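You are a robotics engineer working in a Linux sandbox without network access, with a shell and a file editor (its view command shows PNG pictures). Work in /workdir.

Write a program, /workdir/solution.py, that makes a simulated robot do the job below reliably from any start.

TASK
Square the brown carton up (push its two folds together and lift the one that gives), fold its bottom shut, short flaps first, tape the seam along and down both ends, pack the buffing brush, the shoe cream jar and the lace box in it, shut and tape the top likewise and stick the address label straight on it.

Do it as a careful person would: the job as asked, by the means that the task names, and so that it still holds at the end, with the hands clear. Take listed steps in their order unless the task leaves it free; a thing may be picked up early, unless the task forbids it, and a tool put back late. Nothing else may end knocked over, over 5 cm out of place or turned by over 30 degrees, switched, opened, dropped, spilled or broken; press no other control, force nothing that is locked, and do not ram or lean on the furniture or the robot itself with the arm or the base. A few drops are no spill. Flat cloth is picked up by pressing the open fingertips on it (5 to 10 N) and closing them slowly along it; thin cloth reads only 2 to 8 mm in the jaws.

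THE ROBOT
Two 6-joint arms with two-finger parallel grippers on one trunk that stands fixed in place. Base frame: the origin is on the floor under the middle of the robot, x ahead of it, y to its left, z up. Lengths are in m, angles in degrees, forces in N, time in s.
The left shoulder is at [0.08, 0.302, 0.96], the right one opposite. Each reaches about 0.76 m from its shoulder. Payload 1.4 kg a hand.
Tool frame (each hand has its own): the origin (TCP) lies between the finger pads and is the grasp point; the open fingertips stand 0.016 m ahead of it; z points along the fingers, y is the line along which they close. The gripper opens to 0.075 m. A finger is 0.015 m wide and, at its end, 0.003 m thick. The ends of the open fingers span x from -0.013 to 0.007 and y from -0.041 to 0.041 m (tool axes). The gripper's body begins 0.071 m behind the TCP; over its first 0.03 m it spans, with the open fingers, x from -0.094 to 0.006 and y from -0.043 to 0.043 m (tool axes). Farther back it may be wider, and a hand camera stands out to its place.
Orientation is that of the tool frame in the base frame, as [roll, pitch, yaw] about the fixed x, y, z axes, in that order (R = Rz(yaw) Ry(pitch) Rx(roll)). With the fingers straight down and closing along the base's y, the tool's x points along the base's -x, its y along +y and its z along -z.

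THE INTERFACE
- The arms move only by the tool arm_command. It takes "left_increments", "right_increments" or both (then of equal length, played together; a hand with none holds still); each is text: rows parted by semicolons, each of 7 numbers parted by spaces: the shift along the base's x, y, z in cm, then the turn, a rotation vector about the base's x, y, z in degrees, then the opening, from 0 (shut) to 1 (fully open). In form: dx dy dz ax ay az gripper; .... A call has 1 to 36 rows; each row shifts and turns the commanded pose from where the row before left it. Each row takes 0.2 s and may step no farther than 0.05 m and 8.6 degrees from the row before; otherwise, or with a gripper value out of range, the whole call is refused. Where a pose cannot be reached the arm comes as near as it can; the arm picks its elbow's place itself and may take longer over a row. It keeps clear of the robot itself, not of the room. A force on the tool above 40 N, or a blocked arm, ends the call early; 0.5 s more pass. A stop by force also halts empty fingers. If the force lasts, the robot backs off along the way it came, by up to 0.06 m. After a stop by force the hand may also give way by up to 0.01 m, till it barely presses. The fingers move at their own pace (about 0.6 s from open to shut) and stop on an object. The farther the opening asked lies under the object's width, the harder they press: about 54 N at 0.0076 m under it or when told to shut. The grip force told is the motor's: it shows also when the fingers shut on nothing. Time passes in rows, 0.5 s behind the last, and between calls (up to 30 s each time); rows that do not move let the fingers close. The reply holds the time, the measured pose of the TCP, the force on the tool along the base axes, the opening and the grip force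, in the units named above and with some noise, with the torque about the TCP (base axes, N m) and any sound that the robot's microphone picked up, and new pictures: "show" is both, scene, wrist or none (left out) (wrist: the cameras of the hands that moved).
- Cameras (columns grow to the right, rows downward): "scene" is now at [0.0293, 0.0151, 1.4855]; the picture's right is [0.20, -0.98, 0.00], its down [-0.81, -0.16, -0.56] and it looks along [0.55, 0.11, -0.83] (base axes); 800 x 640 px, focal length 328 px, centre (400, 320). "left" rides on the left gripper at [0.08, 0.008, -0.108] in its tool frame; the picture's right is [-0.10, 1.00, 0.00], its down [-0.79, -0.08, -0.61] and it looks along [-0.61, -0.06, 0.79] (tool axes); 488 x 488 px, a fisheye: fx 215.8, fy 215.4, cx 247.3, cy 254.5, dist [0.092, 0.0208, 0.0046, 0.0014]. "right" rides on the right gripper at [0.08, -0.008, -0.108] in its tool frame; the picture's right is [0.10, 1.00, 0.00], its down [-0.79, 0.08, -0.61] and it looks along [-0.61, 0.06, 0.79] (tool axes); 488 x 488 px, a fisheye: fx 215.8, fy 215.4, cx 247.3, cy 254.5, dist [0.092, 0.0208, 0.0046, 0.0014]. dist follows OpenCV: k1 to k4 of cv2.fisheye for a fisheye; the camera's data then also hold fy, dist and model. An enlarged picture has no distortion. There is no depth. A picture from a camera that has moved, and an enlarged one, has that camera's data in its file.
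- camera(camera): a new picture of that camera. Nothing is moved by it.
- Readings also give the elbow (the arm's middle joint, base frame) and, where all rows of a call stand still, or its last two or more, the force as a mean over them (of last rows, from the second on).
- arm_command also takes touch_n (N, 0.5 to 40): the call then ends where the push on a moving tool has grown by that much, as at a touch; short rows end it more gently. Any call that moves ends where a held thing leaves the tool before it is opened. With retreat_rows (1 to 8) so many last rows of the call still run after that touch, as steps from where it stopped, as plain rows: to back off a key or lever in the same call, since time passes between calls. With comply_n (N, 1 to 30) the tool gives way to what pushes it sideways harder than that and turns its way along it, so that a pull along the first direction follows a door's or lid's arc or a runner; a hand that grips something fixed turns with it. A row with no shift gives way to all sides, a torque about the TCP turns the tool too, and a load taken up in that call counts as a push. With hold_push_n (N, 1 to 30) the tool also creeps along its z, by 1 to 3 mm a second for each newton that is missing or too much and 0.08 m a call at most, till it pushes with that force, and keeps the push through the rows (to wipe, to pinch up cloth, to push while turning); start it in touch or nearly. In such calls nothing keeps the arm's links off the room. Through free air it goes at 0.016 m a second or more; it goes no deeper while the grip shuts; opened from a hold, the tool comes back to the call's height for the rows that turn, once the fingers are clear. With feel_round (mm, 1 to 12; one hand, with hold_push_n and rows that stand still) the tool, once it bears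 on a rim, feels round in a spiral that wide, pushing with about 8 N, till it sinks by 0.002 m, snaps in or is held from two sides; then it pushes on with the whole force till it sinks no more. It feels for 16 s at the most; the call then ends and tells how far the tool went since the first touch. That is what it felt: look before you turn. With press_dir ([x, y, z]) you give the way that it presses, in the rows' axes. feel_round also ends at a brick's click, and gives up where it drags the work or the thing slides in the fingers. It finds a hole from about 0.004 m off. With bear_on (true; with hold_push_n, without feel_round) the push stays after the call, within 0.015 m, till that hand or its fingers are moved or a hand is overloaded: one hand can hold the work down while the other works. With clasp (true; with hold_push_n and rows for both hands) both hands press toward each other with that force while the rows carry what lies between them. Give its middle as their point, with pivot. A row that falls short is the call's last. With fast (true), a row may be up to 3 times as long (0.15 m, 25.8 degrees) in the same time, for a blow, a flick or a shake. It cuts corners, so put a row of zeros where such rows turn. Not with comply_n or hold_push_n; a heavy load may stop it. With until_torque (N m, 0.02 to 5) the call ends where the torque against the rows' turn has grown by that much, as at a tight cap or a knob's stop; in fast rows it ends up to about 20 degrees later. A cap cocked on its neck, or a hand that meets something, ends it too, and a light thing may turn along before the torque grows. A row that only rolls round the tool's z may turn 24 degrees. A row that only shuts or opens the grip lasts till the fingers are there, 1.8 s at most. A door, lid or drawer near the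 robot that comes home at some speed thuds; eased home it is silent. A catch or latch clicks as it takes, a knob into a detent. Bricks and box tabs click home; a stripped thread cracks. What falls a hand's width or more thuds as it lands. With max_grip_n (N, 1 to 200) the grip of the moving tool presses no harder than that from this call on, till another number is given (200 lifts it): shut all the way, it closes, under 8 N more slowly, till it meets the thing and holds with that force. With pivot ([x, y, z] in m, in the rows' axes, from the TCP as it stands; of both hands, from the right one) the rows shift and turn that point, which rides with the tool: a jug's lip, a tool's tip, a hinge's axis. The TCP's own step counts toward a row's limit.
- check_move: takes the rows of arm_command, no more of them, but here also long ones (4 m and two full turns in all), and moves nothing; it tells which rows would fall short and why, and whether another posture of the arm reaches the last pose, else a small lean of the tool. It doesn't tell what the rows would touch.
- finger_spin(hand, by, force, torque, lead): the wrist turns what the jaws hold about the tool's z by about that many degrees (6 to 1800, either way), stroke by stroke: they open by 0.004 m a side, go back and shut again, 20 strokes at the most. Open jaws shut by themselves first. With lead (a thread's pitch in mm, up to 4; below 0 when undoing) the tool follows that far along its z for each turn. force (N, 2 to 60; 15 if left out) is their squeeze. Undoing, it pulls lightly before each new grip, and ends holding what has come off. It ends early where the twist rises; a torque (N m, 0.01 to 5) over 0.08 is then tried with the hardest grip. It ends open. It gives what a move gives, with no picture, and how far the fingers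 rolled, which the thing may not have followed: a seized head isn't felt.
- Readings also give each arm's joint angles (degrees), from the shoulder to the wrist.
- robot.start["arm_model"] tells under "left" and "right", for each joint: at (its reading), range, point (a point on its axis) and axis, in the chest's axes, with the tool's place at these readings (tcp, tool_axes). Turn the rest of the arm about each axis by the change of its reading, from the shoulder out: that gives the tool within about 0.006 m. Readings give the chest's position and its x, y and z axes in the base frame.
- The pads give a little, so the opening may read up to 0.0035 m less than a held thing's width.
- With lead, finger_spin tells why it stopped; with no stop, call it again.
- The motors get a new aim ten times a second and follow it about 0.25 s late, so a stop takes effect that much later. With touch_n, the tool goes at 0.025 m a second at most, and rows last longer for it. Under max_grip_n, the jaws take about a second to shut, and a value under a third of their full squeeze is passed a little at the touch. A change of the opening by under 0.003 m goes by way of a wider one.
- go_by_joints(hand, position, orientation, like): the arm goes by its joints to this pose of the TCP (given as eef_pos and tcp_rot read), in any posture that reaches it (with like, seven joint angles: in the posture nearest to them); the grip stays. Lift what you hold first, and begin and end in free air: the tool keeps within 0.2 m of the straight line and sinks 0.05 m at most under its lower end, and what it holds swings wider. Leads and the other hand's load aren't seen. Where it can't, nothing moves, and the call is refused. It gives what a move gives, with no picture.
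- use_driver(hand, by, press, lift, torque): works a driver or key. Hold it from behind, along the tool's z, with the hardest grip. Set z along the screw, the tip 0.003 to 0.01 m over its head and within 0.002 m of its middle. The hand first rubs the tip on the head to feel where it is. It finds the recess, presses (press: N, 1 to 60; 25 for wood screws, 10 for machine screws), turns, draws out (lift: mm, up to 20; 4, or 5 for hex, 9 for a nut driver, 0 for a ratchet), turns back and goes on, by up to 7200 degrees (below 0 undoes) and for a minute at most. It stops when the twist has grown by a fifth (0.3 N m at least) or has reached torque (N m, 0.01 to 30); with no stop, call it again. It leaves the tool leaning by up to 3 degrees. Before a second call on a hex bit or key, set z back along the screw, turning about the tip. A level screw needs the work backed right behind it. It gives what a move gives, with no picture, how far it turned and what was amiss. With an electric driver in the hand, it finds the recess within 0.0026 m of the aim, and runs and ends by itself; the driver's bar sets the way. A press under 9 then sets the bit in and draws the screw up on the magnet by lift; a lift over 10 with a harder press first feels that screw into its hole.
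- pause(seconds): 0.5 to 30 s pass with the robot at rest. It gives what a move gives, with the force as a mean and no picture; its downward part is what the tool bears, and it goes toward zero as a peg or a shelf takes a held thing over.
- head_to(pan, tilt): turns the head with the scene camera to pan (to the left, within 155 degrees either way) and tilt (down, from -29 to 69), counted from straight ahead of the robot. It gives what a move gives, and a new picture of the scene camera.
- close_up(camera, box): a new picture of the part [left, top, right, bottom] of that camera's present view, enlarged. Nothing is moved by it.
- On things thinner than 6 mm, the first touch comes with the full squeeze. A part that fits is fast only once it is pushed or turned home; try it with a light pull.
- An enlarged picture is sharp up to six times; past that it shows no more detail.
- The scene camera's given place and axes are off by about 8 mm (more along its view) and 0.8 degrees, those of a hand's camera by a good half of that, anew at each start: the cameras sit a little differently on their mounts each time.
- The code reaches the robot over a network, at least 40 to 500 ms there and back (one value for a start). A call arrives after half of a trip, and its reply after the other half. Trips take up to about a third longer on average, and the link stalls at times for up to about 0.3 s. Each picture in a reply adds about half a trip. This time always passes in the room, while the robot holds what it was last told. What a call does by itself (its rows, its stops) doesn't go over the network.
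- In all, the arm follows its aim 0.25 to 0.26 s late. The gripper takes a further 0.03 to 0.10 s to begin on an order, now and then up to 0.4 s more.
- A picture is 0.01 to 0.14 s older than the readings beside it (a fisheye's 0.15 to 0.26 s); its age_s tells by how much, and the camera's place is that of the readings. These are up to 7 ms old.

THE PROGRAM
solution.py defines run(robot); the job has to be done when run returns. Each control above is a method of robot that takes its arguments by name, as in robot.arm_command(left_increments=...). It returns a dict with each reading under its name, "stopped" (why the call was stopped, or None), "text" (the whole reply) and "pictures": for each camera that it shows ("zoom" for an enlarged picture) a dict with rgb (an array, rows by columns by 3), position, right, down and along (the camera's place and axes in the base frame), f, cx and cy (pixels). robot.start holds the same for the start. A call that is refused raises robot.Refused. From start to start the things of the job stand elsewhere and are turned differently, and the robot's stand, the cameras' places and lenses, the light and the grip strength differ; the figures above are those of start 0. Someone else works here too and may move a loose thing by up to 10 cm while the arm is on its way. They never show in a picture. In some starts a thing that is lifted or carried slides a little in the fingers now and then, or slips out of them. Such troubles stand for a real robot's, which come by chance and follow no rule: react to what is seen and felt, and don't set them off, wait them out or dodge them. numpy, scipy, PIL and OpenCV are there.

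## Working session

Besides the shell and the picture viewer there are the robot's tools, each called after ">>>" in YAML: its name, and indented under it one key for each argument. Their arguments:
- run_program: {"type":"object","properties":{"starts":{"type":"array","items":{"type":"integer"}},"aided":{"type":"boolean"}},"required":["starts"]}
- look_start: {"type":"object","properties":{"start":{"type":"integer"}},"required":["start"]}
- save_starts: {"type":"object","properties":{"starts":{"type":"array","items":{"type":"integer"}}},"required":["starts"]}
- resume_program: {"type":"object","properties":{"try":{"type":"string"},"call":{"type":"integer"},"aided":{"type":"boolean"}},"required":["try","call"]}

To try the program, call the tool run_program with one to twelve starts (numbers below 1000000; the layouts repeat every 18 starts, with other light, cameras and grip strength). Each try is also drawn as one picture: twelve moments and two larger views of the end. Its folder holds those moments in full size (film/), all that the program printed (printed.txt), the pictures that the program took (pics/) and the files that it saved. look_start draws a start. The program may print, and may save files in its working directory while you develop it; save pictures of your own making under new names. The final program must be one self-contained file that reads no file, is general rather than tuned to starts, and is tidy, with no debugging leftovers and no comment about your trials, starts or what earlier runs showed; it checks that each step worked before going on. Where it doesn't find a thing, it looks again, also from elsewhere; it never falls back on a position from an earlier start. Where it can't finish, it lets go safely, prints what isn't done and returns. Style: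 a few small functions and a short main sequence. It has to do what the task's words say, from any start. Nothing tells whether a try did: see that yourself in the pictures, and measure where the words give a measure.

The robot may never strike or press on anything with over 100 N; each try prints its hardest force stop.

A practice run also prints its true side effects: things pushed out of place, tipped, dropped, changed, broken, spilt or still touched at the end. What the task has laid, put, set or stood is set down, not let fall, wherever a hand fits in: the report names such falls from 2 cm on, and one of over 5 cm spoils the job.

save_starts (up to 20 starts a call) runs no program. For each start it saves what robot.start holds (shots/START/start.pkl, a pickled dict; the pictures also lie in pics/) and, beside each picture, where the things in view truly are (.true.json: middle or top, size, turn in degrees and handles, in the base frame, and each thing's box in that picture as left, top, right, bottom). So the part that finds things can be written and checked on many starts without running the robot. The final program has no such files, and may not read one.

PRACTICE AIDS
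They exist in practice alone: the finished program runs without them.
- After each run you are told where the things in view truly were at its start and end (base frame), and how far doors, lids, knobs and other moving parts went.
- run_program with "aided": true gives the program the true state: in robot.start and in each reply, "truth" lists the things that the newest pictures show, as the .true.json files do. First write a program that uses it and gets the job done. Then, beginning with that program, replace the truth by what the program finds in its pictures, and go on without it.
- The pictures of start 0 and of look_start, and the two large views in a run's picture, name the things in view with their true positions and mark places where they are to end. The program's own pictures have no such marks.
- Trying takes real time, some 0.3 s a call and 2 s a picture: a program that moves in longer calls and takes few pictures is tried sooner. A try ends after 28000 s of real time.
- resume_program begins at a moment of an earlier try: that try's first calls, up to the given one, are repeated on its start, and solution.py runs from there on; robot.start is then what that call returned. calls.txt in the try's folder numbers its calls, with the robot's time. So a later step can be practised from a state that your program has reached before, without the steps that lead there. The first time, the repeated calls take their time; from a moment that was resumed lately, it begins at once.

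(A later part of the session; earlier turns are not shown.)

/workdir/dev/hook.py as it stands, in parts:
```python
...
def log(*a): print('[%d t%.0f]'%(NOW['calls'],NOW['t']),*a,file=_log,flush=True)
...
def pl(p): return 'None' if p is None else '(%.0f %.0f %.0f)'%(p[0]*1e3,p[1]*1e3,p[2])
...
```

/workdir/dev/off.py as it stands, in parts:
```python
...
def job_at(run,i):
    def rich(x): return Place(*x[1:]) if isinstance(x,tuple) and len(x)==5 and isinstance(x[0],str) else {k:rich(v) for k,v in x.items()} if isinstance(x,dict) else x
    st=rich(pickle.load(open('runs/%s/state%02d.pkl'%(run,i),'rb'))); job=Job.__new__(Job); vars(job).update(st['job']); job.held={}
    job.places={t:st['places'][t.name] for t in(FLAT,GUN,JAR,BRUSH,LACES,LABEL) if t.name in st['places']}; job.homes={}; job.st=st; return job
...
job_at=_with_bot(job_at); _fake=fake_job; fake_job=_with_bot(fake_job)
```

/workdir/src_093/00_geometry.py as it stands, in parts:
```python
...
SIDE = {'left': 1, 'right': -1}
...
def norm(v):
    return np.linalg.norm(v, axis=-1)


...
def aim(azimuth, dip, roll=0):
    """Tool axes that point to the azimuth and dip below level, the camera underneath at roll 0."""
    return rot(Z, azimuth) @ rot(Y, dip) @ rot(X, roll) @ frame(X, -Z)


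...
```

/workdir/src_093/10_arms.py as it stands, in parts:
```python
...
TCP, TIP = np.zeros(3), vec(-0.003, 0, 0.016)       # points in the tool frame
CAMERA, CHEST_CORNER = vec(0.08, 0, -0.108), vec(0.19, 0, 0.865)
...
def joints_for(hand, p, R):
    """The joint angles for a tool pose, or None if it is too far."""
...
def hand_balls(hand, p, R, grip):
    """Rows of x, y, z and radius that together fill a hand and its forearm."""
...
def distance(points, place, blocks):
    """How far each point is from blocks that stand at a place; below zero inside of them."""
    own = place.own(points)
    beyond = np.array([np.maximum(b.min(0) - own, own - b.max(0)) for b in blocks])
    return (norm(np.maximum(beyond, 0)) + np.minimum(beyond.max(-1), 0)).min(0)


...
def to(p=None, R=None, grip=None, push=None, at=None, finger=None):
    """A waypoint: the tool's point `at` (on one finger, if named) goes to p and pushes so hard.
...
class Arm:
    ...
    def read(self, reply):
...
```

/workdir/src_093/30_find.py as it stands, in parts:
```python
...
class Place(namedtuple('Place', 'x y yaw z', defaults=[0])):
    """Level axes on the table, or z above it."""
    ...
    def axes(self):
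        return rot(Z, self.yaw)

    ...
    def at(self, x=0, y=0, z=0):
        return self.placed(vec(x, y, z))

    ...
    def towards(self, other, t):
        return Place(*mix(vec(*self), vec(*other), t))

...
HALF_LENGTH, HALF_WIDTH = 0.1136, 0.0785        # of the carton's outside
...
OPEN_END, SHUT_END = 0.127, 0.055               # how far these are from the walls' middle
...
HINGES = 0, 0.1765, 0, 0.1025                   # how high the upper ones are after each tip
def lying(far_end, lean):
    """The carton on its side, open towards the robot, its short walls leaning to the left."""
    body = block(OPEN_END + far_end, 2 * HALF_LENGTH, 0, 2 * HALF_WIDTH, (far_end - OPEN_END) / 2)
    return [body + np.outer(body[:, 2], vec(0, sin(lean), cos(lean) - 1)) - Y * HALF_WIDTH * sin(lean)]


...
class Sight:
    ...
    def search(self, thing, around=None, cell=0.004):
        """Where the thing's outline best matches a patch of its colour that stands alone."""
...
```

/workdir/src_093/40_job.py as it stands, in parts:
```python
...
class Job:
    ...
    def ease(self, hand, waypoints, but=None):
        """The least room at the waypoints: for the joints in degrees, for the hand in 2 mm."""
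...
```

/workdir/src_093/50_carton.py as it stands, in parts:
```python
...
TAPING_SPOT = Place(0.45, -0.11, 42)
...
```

```bash
cd /workdir; cat > /tmp/s1.py <<'E'
exec(open('/workdir/dev/off.py').read())
def styles(job,start,goal,x,z):
    def pose(hand, t, out=0, clasp=0, back=0, style=None):
        s, place = SIDE[hand], start.towards(goal, t)
        inwards, dip = style
        R = place.axes @ aim(-s * inwards, dip)
        return to(place.at(x, s * (HALF_LENGTH + out), z) - R[:, 2] * back, R, 0,-s * clasp * place.axes[:, 1], at=TIP)
    marks = (0, 0.02, 0, 0.08), (0,), (0.5,), (1,), (1, 0.02, 0, 0.08)
    out=[]
    for hand in SIDE:
        r=sorted(((job.ease(hand,[pose(hand,*m,style=st) for m in marks]),st) for st in product((30,40,50,60,70),(30,40,50,60))),reverse=True)
        e,st=r[0]; w=pose(hand,0,0.02,style=st); p=w['p']-w['R']@TIP; q=joints_for(hand,p,w['R'])
        out.append('%s %s cam %s q %s'%(hand,[(round(e,1),s) for e,s in r[:3]],((p+w['R']@CAMERA)*1e3).round(),q.round()))
    return '\n   '.join(out)
for run,step,start in (('093_start2',24,Place(.428,-.088,45,HINGES[3])),('093_start11',26,None),('093_start4',26,None),('093_start12',26,None),('093_start4',13,None)):
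    job=job_at(run,step); start=start or job.carton; goal=(TAPING_SPOT if step==24 else job.turning_spot)._replace(z=start.z)
    for x in (-0.05,-0.02,0): print(run,step,x,styles(job,start,goal,x,-0.05))
E
python3 /tmp/s1.py; grep -h "robot's body\|meet" runs/*/printed.txt runs/*/log.txt 2>/dev/null | cut -c1-200 | wc -l; awk '/== 26 /{p=1} p' runs/093_start11/log.txt | cut -c1-220 | sed -n 13,24p
```

```text
093_start2 24 -0.05 left [(np.float64(0.5), (70, 60)), (np.float64(-3.3), (60, 60)), (np.float64(-3.3), (50, 60))] cam [177.  28. 858.] q [ 58.  25. 118.  11. 106.  30.]
   right [(30, (30, 60)), (np.float64(25.8), (40, 60)), (np.float64(24.2), (30, 50))] cam [ 452. -347.  858.] q [  4.  38.  96.  36.  62. -68.]
093_start2 24 -0.02 left [(np.float64(11.1), (70, 60)), (np.float64(7.1), (60, 60)), (np.float64(7.1), (30, 60))] cam [198.  49. 858.] q [ 54.  24. 120.   9. 104.  25.]
   right [(np.float64(29.5), (30, 60)), (np.float64(24.2), (40, 60)), (np.float64(19.0), (30, 50))] cam [ 474. -326.  858.] q [  7.  42.  89.  38.  62. -66.]
093_start2 24 0 left [(np.float64(18.2), (70, 60)), (np.float64(14.2), (60, 60)), (np.float64(14.2), (30, 60))] cam [212.  63. 858.] q [ 50.  24. 121.   8. 102.  22.]
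   right [(np.float64(27.7), (30, 60)), (np.float64(22.6), (40, 60)), (np.float64(16.4), (30, 50))] cam [ 488. -312.  858.] q [  8.  45.  83.  39.  63. -64.]
093_start11 26 -0.05 left [(np.float64(11.6), (70, 60)), (np.float64(7.7), (60, 60)), (np.float64(7.3), (70, 50))] cam [199.  -1. 858.] q [ 58.  31. 108.  15. 106.  30.]
   right [(np.float64(7.2), (50, 60)), (np.float64(2.5), (50, 50)), (np.float64(-0.6), (40, 50))] cam [ 526. -375.  858.] q [  0.  51.  72.  60.  60. -96.]
093_start11 26 -0.02 left [(np.float64(22.1), (70, 60)), (np.float64(18.2), (60, 60)), (np.float64(16.3), (50, 60))] cam [220.  21. 858.] q [ 53.  30. 110.  13. 104.  26.]
   right [(np.float64(12.5), (40, 60)), (np.float64(11.1), (40, 50)), (np.float64(8.6), (30, 60))] cam [ 523. -354.  858.] q [  3.  51.  71.  53.  60. -82.]
093_start11 26 0 left [(np.float64(29.0), (70, 60)), (np.float64(25.2), (60, 60)), (np.float64(23.5), (40, 60))] cam [234.  35. 858.] q [ 50.  30. 111.  12. 103.  23.]
   right [(np.float64(17.3), (30, 60)), (np.float64(15.9), (40, 60)), (np.float64(14.1), (30, 50))] cam [ 514. -336.  858.] q [  5.  51.  73.  46.  62. -68.]
093_start4 26 -0.05 left [(np.float64(14.7), (70, 60)), (np.float64(10.9), (60, 60)), (np.float64(10.5), (70, 50))] cam [205.  -5. 858.] q [ 57.  32. 106.  15. 106.  30.]
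   right [(np.float64(7.2), (50, 60)), (np.float64(-0.3), (50, 50)), (np.float64(-0.6), (40, 50))] cam [ 534. -378.  858.] q [ -0.  52.  69.  62.  60. -97.]
093_start4 26 -0.02 left [(np.float64(25.2), (70, 60)), (np.float64(21.4), (60, 60)), (np.float64(19.5), (50, 60))] cam [226.  17. 858.] q [ 53.  31. 109.  13. 104.  26.]
   right [(np.float64(12.5), (40, 60)), (np.float64(11.1), (40, 50)), (np.float64(8.6), (30, 60))] cam [ 531. -357.  858.] q [  3.  53.  68.  55.  60. -82.]
093_start4 26 0 left [(30, (70, 60)), (np.float64(28.3), (60, 60)), (np.float64(26.5), (50, 60))] cam [240.  31. 858.] q [ 50.  31. 110.  12. 103.  23.]
   right [(np.float64(17.3), (30, 60)), (np.float64(14.1), (30, 50)), (np.float64(13.9), (40, 50))] cam [ 522. -339.  858.] q [  4.  52.  69.  48.  62. -69.]
093_start12 26 -0.05 left [(np.float64(11.8), (70, 60)), (np.float64(7.9), (60, 60)), (np.float64(7.5), (70, 50))] cam [199.  -4. 858.] q [ 58.  32. 107.  15. 106.  30.]
   right [(np.float64(7.2), (50, 60)), (np.float64(4.7), (50, 50)), (np.float64(0.1), (60, 60))] cam [ 525. -380.  858.] q [ -0.  50.  73.  60.  60. -97.]
093_start12 26 -0.02 left [(np.float64(22.3), (70, 60)), (np.float64(18.4), (60, 60)), (np.float64(16.5), (50, 60))] cam [220.  17. 858.] q [ 54.  31. 110.  13. 104.  26.]
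   right [(np.float64(12.5), (40, 60)), (np.float64(11.1), (40, 50)), (np.float64(8.6), (30, 60))] cam [ 522. -359.  858.] q [  2.  51.  72.  53.  60. -82.]
093_start12 26 0 left [(np.float64(29.3), (70, 60)), (np.float64(25.4), (60, 60)), (np.float64(23.6), (40, 60))] cam [234.  32. 858.] q [ 51.  30. 111.  12. 103.  23.]
   right [(np.float64(18.4), (40, 60)), (np.float64(17.3), (30, 60)), (np.float64(14.1), (30, 50))] cam [ 536. -345.  858.] q [  4.  54.  65.  56.  60. -80.]
093_start4 13 -0.05 left [(30, (70, 60)), (30, (60, 60)), (30, (50, 60))] cam [201. -10. 932.] q [ 58.  25.  98.  31. 107.  31.]
   right [(np.float64(-0.7), (40, 60)), (np.float64(-1.6), (30, 60)), (np.float64(-10.5), (30, 30))] cam [ 514. -377.  932.] q [  0.  45.  66.  68.  60. -87.]
093_start4 13 -0.02 left [(30, (70, 60)), (30, (60, 60)), (30, (50, 60))] cam [222.  12. 932.] q [ 54.  24. 101.  29. 105.  27.]
   right [(np.float64(8.9), (30, 60)), (np.float64(-2.7), (30, 30)), (np.float64(-3.9), (30, 50))] cam [ 512. -352.  932.] q [  3.  45.  65.  61.  61. -72.]
093_start4 13 0 left [(30, (70, 60)), (30, (60, 60)), (30, (50, 60))] cam [235.  26. 932.] q [ 51.  23. 102.  28. 104.  25.]
   right [(np.float64(6.4), (30, 60)), (np.float64(5.2), (30, 50)), (np.float64(4.2), (30, 30))] cam [ 525. -337.  932.] q [  5.  49.  58.  63.  61. -70.]
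31
[682 t1187]   carton (447 -112 44) [90. 90. 90. 90.] 0.77 0.007 spill 0.02 true (445 -110 44) z792 tilt 90 Kt:90 Kw:90 ft:90 lb:90 lt:91 lw:90 rt:90 rw:90
[683 t1194]       . slide:1440 l 318 -53 800 lag 0 2 -8 g0 | r 501 -244 795 lag 2 1 -2 g0
[684 t1194]       . slide:1441 l 319 -52 797 lag -1 2 -4 g0 | r 501 -243 791 lag 2 -0 2 g0
[685 t1196]       . slide:1442 l 322 -52 794 lag 10 -13 -2 g0 | r 497 -237 786 lag -8 9 6 g0
[686 t1200]       . slide:1443 l 321 84 794 lag -5 -13 -2 g0 | r 303 -172 787 lag 1 16 6 g0
[687 t1202]       . slide:1445 l 299 126 867 lag 0 0 -5 g0 | r 268 -213 856 lag -0 -1 -2 g0
[688 t1205]       . slide:1446 l 310 334 961 lag 1 0 -5 g0 | r 299 -327 958 lag 3 1 -1 g0
[689 t1205]   carton (364 -48 -4) [90. 90. 90. 90.] 0.76 0.002 spill 0.00 true (365 -49 -4) z792 tilt 90 Kt:90 Kw:90 ft:90 lt:91 lw:90 rt:90 rw:90
[690 t1210]       . hover:990 r 487 -431 862 lag 3 1 0 g48
[691 t1211]       . hover:991 r 486 -432 825 lag 4 2 2 g48
[692 t1212]       . look_down:978 r 487 -430 825 lag 2 0 2 g48
[694 t1213]   locate tape gun wrist (492 -471 -106) 0.94 0.00 true (490 -477 -106) z769 tilt 0
```

```bash
cd /workdir; grep -n -B7 -A4 "force" runs/093_start11/log.txt | cut -c1-230 | head -n 30; echo; awk '/== 5 /{p=1} /== 7 /{p=0} p' runs/093_start5/log.txt | cut -c1-200 | grep -v "back_off\|retire" | sed -n 14,90p
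```

```text
120-[174 t282]       . swing:1337 r 373 -129 940 lag 1 -1 1 g75
121-[175 t283]       . swing:1338 r 389 -227 942 lag 2 -1 -0 g75
122-[176 t285]       . square_up:1352 l 313 333 951 lag -2 1 4 g0 | r 296 -363 956 lag 2 -0 1 g75
123-[177 t285]   carton (354 -1 6) [0.] 0.96 0.014 spill 0.01 true (353 -5 6) z742 tilt 0 Kw:89 lw:91 rw:91
124-[177 t285] == 6 stand it bottom up real 440
125-[178 t285]   carton (354 -1 6) [0.] 0.96 0.014 spill 0.01 true (353 -5 6) z742 tilt 0 Kw:89 lw:91 rw:91
126-[179 t285]   carton (354 -1 6) [0.] 0.96 0.014 spill 0.01 true (353 -5 6) z742 tilt 0 Kw:89 lw:91 rw:91
127:[180 t294]   >> ['stopped in row 17 (left hand): the force on the tool passed its limit at 40 N (the readings are from after the stop); the commanded pose is now the measured one']
128:[180 t294] FAILED ('stopped in row 17 (left hand): the force on the tool passed its limit at 40 N (the readings are from after the stop); the commanded pose is now the  [('together', 343), ('go', 330)]
129-[180 t294]  l 337 139 817 lag 0 0 0 | r 372 -142 821 lag 0 0 0
130-[181 t294] true (355 -6 9) z742 tilt 0 Kw:90 lw:90 rw:90
131-[182 t295]       . back_off:1904 r 368 -158 835 lag -3 7 -1 g30
132-[183 t296]       . back_off:1905 r 348 -163 888 lag 5 -4 0 g30

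[175 t304]       . take_folds:1283 l 427 108 742 lag 3 1 -7 g0 | r 435 -285 741 lag -1 0 -13 g75
[176 t305]       . take_folds:1286 l 427 107 744 lag -0 1 -2 g0 | r 432 -284 748 lag 3 -0 4 g75
[177 t306]       . take_folds:1288 r 436 -284 753 lag -1 -0 -1 g75
[178 t307]       . take_folds:1288 r 435 -284 753 lag 0 -0 -1 g75
[179 t308]       . take_folds:1288 r 436 -285 752 lag -1 1 -0 g75
[180 t311]       . take_folds:1289 r 435 -261 750 lag -1 26 2 g75
[181 t313]       . crack:1301 l 426 110 742 lag 1 -3 2 g0 | r 441 -269 752 lag -6 8 -2 g75 off 72/17
[182 t316]       . crack:1304 r 446 -262 811 lag -5 2 -5 g75
[183 t317]       . crack:1301 l 426 112 740 lag 0 -2 2 g0 | r 449 -236 838 lag -3 -26 -27 g75 off 71/16
[184 t321]       . crack:1304 r 433 -130 919 lag 16 -98 -26 g75
[185 t324]   >> ['stopped in row 14 (right hand): the force on the tool passed its limit at 40 N (the readings are from after the stop); the commanded pose is now the measured one']
[185 t324] FAILED ('stopped in row 14 (right hand): the force on the tool passed its limit at 40 N (the readings are from after the stop); the commanded pose is now the [('crack', 1307), ('go', 330)]
[185 t324]  l 423 79 743 lag 0 0 0 | r 439 -137 853 lag 0 0 0
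[186 t324] true (435 -126 -3) z742 tilt 0 Kw:46 lw:134 rw:134
[193 t338]       . square_up:1343 l 286 336 977 lag 3 -0 -1 g30 | r 283 -330 972 lag 3 1 1 g75
[194 t338]   carton (435 -118 -2) [-6.] 0.96 0.013 spill -0.00 true (438 -110 -1) z742 tilt 0 Kw:97 rw:83
[195 t342]       . take_folds:1279 l 423 18 843 lag 5 -2 -3 g0 | r 414 -254 954 lag 7 3 -3 g75
[196 t343]       . take_folds:1281 l 423 17 767 lag 6 -2 -2 g0 | r 417 -254 903 lag 4 2 -2 g75
[197 t344]       . take_folds:1282 l 428 16 764 lag -0 -1 1 g0 | r 418 -252 900 lag 3 1 1 g75
[198 t345]       . take_folds:1283 l 427 16 743 lag 1 -1 -8 g0 | r 420 -251 880 lag 2 -0 1 g75
[199 t347]       . take_folds:1286 l 426 15 745 lag 1 2 -2 g0 | r 420 -251 880 lag 1 -0 1 g75
[200 t348]       . take_folds:1288 r 419 -251 878 lag 2 0 2 g75
[201 t349]       . take_folds:1288 r 421 -251 880 lag 0 0 0 g75
[202 t351]       . take_folds:1289 r 422 -204 878 lag 0 3 2 g75
[203 t353]       . swing:1325 l 425 14 744 lag 2 2 -0 g0 | r 419 -198 873 lag 3 -6 5 g75
[204 t355]       . swing:1326 l 426 14 744 lag 1 3 -1 g0 | r 419 -126 891 lag 5 -10 3 g75
[205 t356]       . swing:1328 r 422 -116 868 lag 2 -20 3 g74
[206 t360]       . swing:1329 l 427 115 932 lag 1 -1 3 g0
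[207 t363]       . swing:1334 r 425 -53 854 lag -1 -2 -52 g74 off 74/5
[209 t373]       . swing:1336 r 417 -142 858 lag 4 -10 6 g74
[210 t375]       . swing:1337 r 419 -178 910 lag 2 -4 3 g75
[211 t377]       . swing:1338 r 419 -282 910 lag -1 -0 4 g75
[212 t379]       . square_up:1352 l 291 337 962 lag 2 -1 -2 g0 | r 284 -367 957 lag 0 1 1 g75
[213 t379]   carton (414 -206 -4) [4.] 0.96 0.013 spill 0.00 true (417 -210 -4) z742 tilt 0 Kw:86 lw:94 rw:94
[213 t379] == 6 stand it bottom up real 587
[214 t379]   carton (415 -206 -5) [4.] 0.96 0.013 spill 0.00 true (417 -210 -4) z742 tilt 0 Kw:86 lw:94 rw:94
[215 t379]   carton (415 -206 -5) [4.] 0.96 0.013 spill 0.00 true (417 -210 -4) z742 tilt 0 Kw:86 lw:94 rw:94
[216 t388]       . slide:1440 l 426 -73 812 lag -1 1 -2 g0 | r 404 -343 814 lag -1 4 -4 g0
[217 t389]       . slide:1441 l 428 -72 811 lag -2 -1 -1 g0 | r 407 -342 812 lag -3 3 -2 g0
[218 t391]       . slide:1442 l 433 -70 811 lag -9 -22 -1 g0 | r 417 -349 813 lag -12 30 -3 g0
[219 t394]       . slide:1443 l 447 94 800 lag -1 -25 10 g0 | r 441 -181 808 lag -7 22 2 g0
[220 t397]       . slide:1445 l 397 122 861 lag -2 -0 0 g0 | r 393 -191 873 lag 4 -5 6 g0
[221 t399]       . slide:1446 l 295 337 963 lag -3 -1 -2 g0 | r 289 -328 956 lag 0 -1 1 g0
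[222 t399]   carton (437 -80 -2) [4.] 0.96 0.013 spill 0.00 true (439 -82 -2) z742 tilt 0 Kw:88 lw:92 rw:92
[222 t399] FAILED ('the carton has not come along',) [('<module>', 74), ('run', 2057), ('carry_out', 1943), ('tip_over', 1407), ('slide', 1448)]
[222 t399]  l 295 337 963 lag -3 -1 -2 | r 289 -328 956 lag 0 -1 1
[223 t399] true (439 -82 -2) z742 tilt 0 Kw:88 lw:92 rw:92
[230 t408]   carton (437 -80 -2) [4.] 0.96 0.013 spill -0.00 true (439 -82 -2) z742 tilt 0 Kw:88 lw:92 rw:92
[231 t414]       . tip_over:1409 l 436 87 843 lag 2 -0 2 g67 | r 424 -246 844 lag 2 -1 1 g67
[232 t415]       . tip_over:1410 l 437 61 804 lag 0 1 1 g67 | r 426 -222 806 lag 2 0 -1 g67
[233 t416]       . tip_over:1411 l 436 61 804 lag 2 0 1 g67 | r 430 -222 806 lag -2 0 -0 g67
[234 t419]       . tip_over:1412 l 441 39 808 lag -5 -3 -2 g67 | r 428 -198 803 lag -0 1 2 g67
[235 t423]       . tip_over:1416 l 429 76 890 lag 4 -4 12 g67 | r 424 -160 909 lag -3 -0 -7 g67
[236 t423]   peek turned true (444 -42 0) z896 tilt 89 Kw:92 lw:88 rw:88 
[237 t426]       . tip_over:1417 l 431 75 869 lag 2 -3 0 g67 | r 422 -161 872 lag -1 1 -3 g67
[238 t429]       . tip_over:1418 l 436 108 908 lag -1 -1 3 g67 | r 419 -194 913 lag 0 -2 -2 g67
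[239 t433]       . tip_over:1419 l 295 352 958 lag -4 -2 2 g67 | r 287 -342 960 lag 1 -1 -3 g67
[240 t433]   carton (492 -41 0) [-18.] 0.95 0.029 spill 0.02 true (442 -43 -2) z866 tilt 90 lw:88 rw:88
[241 t433]   carton (441 -44 -2) [ 0. -2. -0.  1.] 0.96 0.015 spill 0.00 true (442 -43 -2) z866 tilt 90 lw:88 rw:88
```

```bash
cd /workdir; cat > /tmp/k.py <<'E'
import glob,re,numpy as np
for d in sorted(glob.glob('runs/07[1-9]_*')+glob.glob('runs/08*')+glob.glob('runs/09*')):
    try: L=open(d+'/log.txt').read().split('\n')
    except: continue
    out=[];l=None
    for x in L:
        if '. crack' in x:
            m=re.search(r' l (\S+) (\S+) (\S+) lag',x); l=np.array(list(map(float,m.groups()))) if m else l
            r=np.array(list(map(float,re.search(r' r (\S+) (\S+) (\S+) lag',x).groups())))
            out.append('%s%.1f/z%.0f'%('P' if m else 'L',np.linalg.norm(l-r),r[2]-740))
        if 'peek crack' in x: out.append(re.search(r'tilt \d+',x)[0]+' '+re.search(r'Kw:\S+',x)[0]+' |')
    if out: print(d[5:],*out)
E
python3 /tmp/k.py; awk '/== 6 /{p=1} /== 7 /{p=0} p' runs/093_start11/log.txt | cut -c1-200 | grep -v "back_off\|retire" | sed -n 7,24p
```

```text
072_start10 P393.8/z96 P392.0/z16 P391.0/z21 P391.9/z0 P391.4/z4 L391.6/z10 L390.8/z9 L391.2/z10 L366.9/z9 P382.0/z11 L371.1/z75
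072_start14 P393.5/z97 P392.6/z18 P391.0/z16 P390.6/z1 P389.5/z4 L390.2/z8 L390.9/z9 L389.9/z9 L365.1/z10 P381.6/z16 L368.1/z84
072_start3 P392.4/z99 P390.4/z18 P390.3/z19 P389.4/z1 P390.3/z7 L389.6/z9 L388.5/z9 L388.5/z11 L365.6/z8 P381.5/z8 L373.4/z68
074_start10 P384.5/z12 L369.8/z83
074_start13 P300.4/z20 L263.0/z74
074_start14 P383.4/z13 L368.0/z88
074_start3 P383.7/z10 L373.3/z73
074_start6 P384.3/z10 L372.6/z74
074_start7 P387.2/z10 L378.6/z69
075_start10 P384.5/z6 L376.3/z68
075_start13 P385.2/z4 L378.5/z61
075_start14 P384.3/z11 L374.0/z75
075_start3 P383.2/z12 L370.3/z79
075_start6 P384.1/z10 L371.7/z77
075_start7 P388.1/z6 P386.4/z6 L398.4/z49
076_start10 P380.9/z4 L381.3/z52 P379.6/z6 L379.9/z59 P380.4/z6 L380.3/z59
076_start12 P379.1/z5 L364.9/z78 tilt 0 Kw:140 |
076_start13 P379.6/z4 L379.8/z55 P377.5/z4 L320.2/z87 P379.6/z6 L379.8/z58
076_start14 P311.2/z34 L296.4/z123 P380.6/z4 L380.1/z53 P380.5/z7 L381.2/z56
076_start5 P311.4/z29 L296.9/z120 P312.5/z31 L294.1/z124 P378.3/z3 L327.9/z75
077_start10 P375.6/z7 L376.9/z38 P378.8/z39 P381.0/z39 P382.4/z40 P380.7/z42
078_start10 P375.6/z5 L375.9/z35 P376.7/z37 P378.0/z37 P379.5/z40 P381.1/z41 P382.9/z42 P384.1/z42 P384.3/z42
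079_start10 P377.2/z14 L377.6/z47 P374.6/z49
080_start0 P376.4/z10 L371.8/z56 tilt 0 Kw:160 |
080_start1 P379.6/z13 L374.9/z58 tilt 0 Kw:159 |
080_start10 P378.0/z13 L372.2/z60 tilt 0 Kw:158 |
080_start12 P376.4/z9 L372.4/z54 tilt 0 Kw:160 |
080_start13 P377.1/z14 L372.4/z62 tilt 0 Kw:157 |
080_start14 P377.1/z15 L372.1/z59 tilt 0 Kw:158 |
080_start5 P378.4/z11 L374.0/z54 tilt 0 Kw:160 |
080_start6 P377.5/z13 L372.0/z59 tilt 0 Kw:159 |
080_start7 P379.1/z8 L375.4/z50 tilt 0 Kw:161 |
080_start9 P375.0/z10 L371.1/z52 P372.4/z65 L300.2/z148 P250.1/z129 tilt 0 Kw:73 |
084_start12 P375.2/z7 L371.5/z50 P374.4/z65 L301.8/z145
085_start12 P376.7/z11 L366.6/z75 tilt 0 Kw:151 |
093_start11 P379.5/z11 L370.3/z72 tilt 0 Kw:152 |
093_start12 P376.2/z8 L368.7/z68 tilt 0 Kw:154 |
093_start14 P377.5/z14 L367.9/z79 tilt 0 Kw:150 |
093_start15 P375.4/z11 L366.8/z74 tilt 0 Kw:152 |
093_start16 P376.6/z11 L368.0/z73 tilt 0 Kw:152 |
093_start17 P377.1/z12 L367.2/z77 tilt 0 Kw:150 |
093_start2 P377.5/z11 L369.0/z74 tilt 0 Kw:152 |
093_start3 P377.2/z13 L368.3/z77 tilt 0 Kw:151 |
093_start4 P376.6/z10 L367.7/z74 tilt 0 Kw:151 |
093_start5 P379.4/z12 L378.9/z71 P362.3/z98 L301.1/z179
093_start8 P379.3/z17 L366.7/z84 tilt 0 Kw:148 |
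093_start9 P375.7/z10 L367.3/z72 tilt 0 Kw:152 |
[181 t294] true (355 -6 9) z742 tilt 0 Kw:90 lw:90 rw:90
[188 t305]   carton (353 -13 6) [2.] 0.96 0.014 spill 0.01 true (351 -6 7) z742 tilt 0 Kw:92 lw:88 rw:88
[189 t305]   carton (353 -13 6) [2.] 0.96 0.014 spill 0.01 true (351 -6 7) z742 tilt 0 Kw:92 lw:88 rw:88
[190 t312]       . slide:1440 l 338 126 815 lag -0 -6 -5 g0 | r 375 -153 819 lag -7 8 -9 g0
[191 t313]       . slide:1441 l 340 123 815 lag -3 -3 -5 g0 | r 381 -154 818 lag -13 8 -8 g0
[192 t314]       . slide:1442 l 346 119 814 lag -6 -19 -4 g0 | r 394 -163 818 lag -29 38 -8 g0 off 73/16
[193 t316]       . slide:1443 l 352 98 807 lag 14 -30 3 g0 | r 377 -193 809 lag -23 34 1 g0
[194 t318]       . slide:1445 l 349 123 874 lag -0 1 5 g0 | r 323 -203 875 lag 3 -5 4 g0
[195 t321]       . slide:1446 l 317 334 951 lag -6 0 4 g0 | r 305 -322 951 lag -2 -4 6 g0
[196 t321]   carton (356 -17 1) [-20.] 0.96 0.014 spill 0.00 true (354 8 1) z742 tilt 0 Kw:112 lw:68 rw:68
[197 t327]       . tip_over:1409 l 341 150 843 lag 3 -0 4 g67 | r 347 -180 841 lag 6 -3 5 g68
[198 t328]       . tip_over:1410 l 344 125 807 lag 1 -1 1 g67 | r 347 -158 805 lag 5 -0 1 g68
[199 t329]       . tip_over:1411 l 342 125 805 lag 3 -0 3 g67 | r 349 -157 804 lag 3 -1 2 g68
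[200 t331]       . tip_over:1412 l 349 103 807 lag -4 -3 1 g67 | r 352 -136 804 lag -0 3 2 g68
[201 t336]       . tip_over:1416 l 351 78 889 lag 4 -6 17 g67 | r 355 -161 895 lag -13 0 9 g68
[202 t336]   peek turned true (366 -32 2) z871 tilt 87 Kw:98 ft:4 lw:82 rw:82 
[203 t338]       . tip_over:1417 l 350 77 875 lag 6 -5 -2 g68 | r 358 -159 884 lag -17 -2 -13 g68
[204 t340]       . tip_over:1418 l 357 106 903 lag 0 1 13 g67 | r 344 -193 895 lag -4 -3 19 g68
```

```bash
cd /workdir; grep -n "def aim" -A8 src/00_geometry.py; cat > /tmp/s2.py <<'E'
exec(open('/workdir/dev/off.py').read())
def styles(job,start,goal,x,z,opts):
    def pose(hand, t, out=0, clasp=0, back=0, style=None):
        s, place = SIDE[hand], start.towards(goal, t)
        inwards, dip = style
        R = place.axes @ aim(-s * inwards, dip)
        return to(place.at(x, s * (HALF_LENGTH + out), z) - R[:, 2] * back, R, 0,-s * clasp * place.axes[:, 1], at=TIP)
    marks = (0, 0.02, 0, 0.08), (0,), (0.5,), (1,), (1, 0.02, 0, 0.08)
    out=[]
    for hand in SIDE:
        r=sorted(((job.ease(hand,[pose(hand,*m,style=st) for m in marks]),st) for st in opts),reverse=True)
        e,st=r[0]; w=pose(hand,0,0,style=st); p=w['p']-w['R']@TIP; b=hand_balls(hand,p,w['R'],0)
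        gap=(distance(b[:,:3],start,lying(OPEN_END,0))-b[:,3]).min()
        out.append('%s %s gap %.0f'%(hand,[(round(float(e),1),s) for e,s in r[:2]],gap*1e3))
    return ' | '.join(out)
job=job_at('093_start11',6); print(job.turning_spot)
for start in (Place(.354,-.001,6),Place(.415,-.206,-5),Place(.34,0.02,12),Place(.45,-.02,0),Place(.34,-.1,-8)):
    for opts in (list(product((30,40,50,60),repeat=2)),list(product((30,40,50,60,70),(20,30,40))),list(product((40,50,60,70),(30,40,45)))):
        print(pl(start) if 0 else start[:3],styles(job,start,job.turning_spot,0,0.07,opts))
E
python3 /tmp/s2.py; grep -h -A1 "== 6 " runs/093*/log.txt | grep carton | cut -c1-80
```

```text
89:def aim(azimuth, dip, roll=0):
90-    """Tool axes that point to the azimuth and dip below level, the camera underneath at roll 0."""
91-    return rot(Z, azimuth) @ rot(Y, dip) @ rot(X, roll) @ frame(X, -Z)
92-
93-
94-DOWN = aim(0, 90)
95-
Place(x=0.36, y=-0.045, yaw=-3, z=0)
(0.354, -0.001, 6) left [(30.0, (60, 60)), (24.4, (50, 60))] gap -18 | right [(30.0, (60, 60)), (30.0, (50, 60))] gap -18
(0.354, -0.001, 6) left [(23.4, (70, 40)), (15.9, (70, 30))] gap -2 | right [(27.9, (70, 40)), (22.1, (70, 30))] gap -2
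(0.354, -0.001, 6) left [(27.8, (70, 45)), (23.4, (70, 40))] gap -5 | right [(30.0, (70, 45)), (27.9, (70, 40))] gap -5
(0.415, -0.206, -5) left [(30.0, (60, 60)), (30.0, (60, 50))] gap -18 | right [(30.0, (60, 60)), (30.0, (50, 60))] gap -18
(0.415, -0.206, -5) left [(30.0, (70, 40)), (27.6, (70, 30))] gap -2 | right [(22.0, (60, 40)), (14.7, (60, 30))] gap -4
(0.415, -0.206, -5) left [(30.0, (70, 45)), (30.0, (70, 40))] gap -5 | right [(26.0, (60, 45)), (22.0, (60, 40))] gap -7
(0.34, 0.02, 12) left [(11.8, (60, 60)), (8.7, (60, 50))] gap -18 | right [(30.0, (60, 60)), (30.0, (50, 60))] gap -18
(0.34, 0.02, 12) left [(6.3, (70, 40)), (6.3, (60, 40))] gap -2 | right [(27.9, (70, 40)), (22.1, (70, 30))] gap -2
(0.34, 0.02, 12) left [(15.3, (70, 45)), (10.5, (60, 45))] gap -5 | right [(30.0, (70, 45)), (27.9, (70, 40))] gap -5
(0.45, -0.02, 0) left [(30.0, (50, 60)), (30.0, (40, 60))] gap -19 | right [(30.0, (60, 60)), (30.0, (50, 60))] gap -18
(0.45, -0.02, 0) left [(20.9, (50, 40)), (16.9, (60, 40))] gap -6 | right [(27.9, (70, 40)), (22.1, (70, 30))] gap -2
(0.45, -0.02, 0) left [(25.7, (50, 45)), (20.9, (50, 40))] gap -10 | right [(30.0, (70, 45)), (27.9, (70, 40))] gap -5
(0.34, -0.1, -8) left [(30.0, (60, 60)), (30.0, (60, 50))] gap -18 | right [(25.9, (60, 60)), (21.1, (60, 50))] gap -18
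(0.34, -0.1, -8) left [(30.0, (70, 40)), (27.6, (70, 30))] gap -2 | right [(16.5, (70, 40)), (14.5, (70, 30))] gap -2
(0.34, -0.1, -8) left [(30.0, (70, 45)), (30.0, (70, 40))] gap -5 | right [(18.1, (70, 45)), (16.5, (70, 40))] gap -5
[178 t285]   carton (354 -1 6) [0.] 0.96 0.014 spill 0.01 true (353 -5 6) z742 t
[208 t363]   carton (361 -24 4) [-1.] 0.95 0.018 spill 0.02 true (360 -30 3) z74
[236 t437]   carton (404 -52 7) [-0.] 0.96 0.011 spill 0.10 true (403 -61 7) z74
[227 t405]   carton (404 -28 1) [4.] 0.96 0.014 spill 0.00 true (410 -29 1) z742
[202 t365]   carton (387 -13 2) [-1.] 0.95 0.019 spill 0.04 true (393 -17 2) z74
[216 t362]   carton (390 -16 2) [4.] 0.95 0.017 spill 0.06 true (392 -17 1) z742
[192 t301]   carton (375 -14 2) [2.] 0.95 0.016 spill 0.00 true (371 -14 2) z742
[208 t323]   carton (394 -17 1) [-1.] 0.95 0.016 spill 0.00 true (400 -26 0) z74
[178 t306]   carton (375 -15 1) [2.] 0.95 0.022 spill 0.04 true (375 -20 0) z742
[214 t379]   carton (415 -206 -5) [4.] 0.96 0.013 spill 0.00 true (417 -210 -4) 
[211 t378]   carton (401 -15 2) [2.] 0.96 0.012 spill 0.00 true (405 -14 3) z742
[195 t338]   carton (367 11 1) [-1.] 0.95 0.018 spill 0.00 true (372 9 1) z742 t
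```

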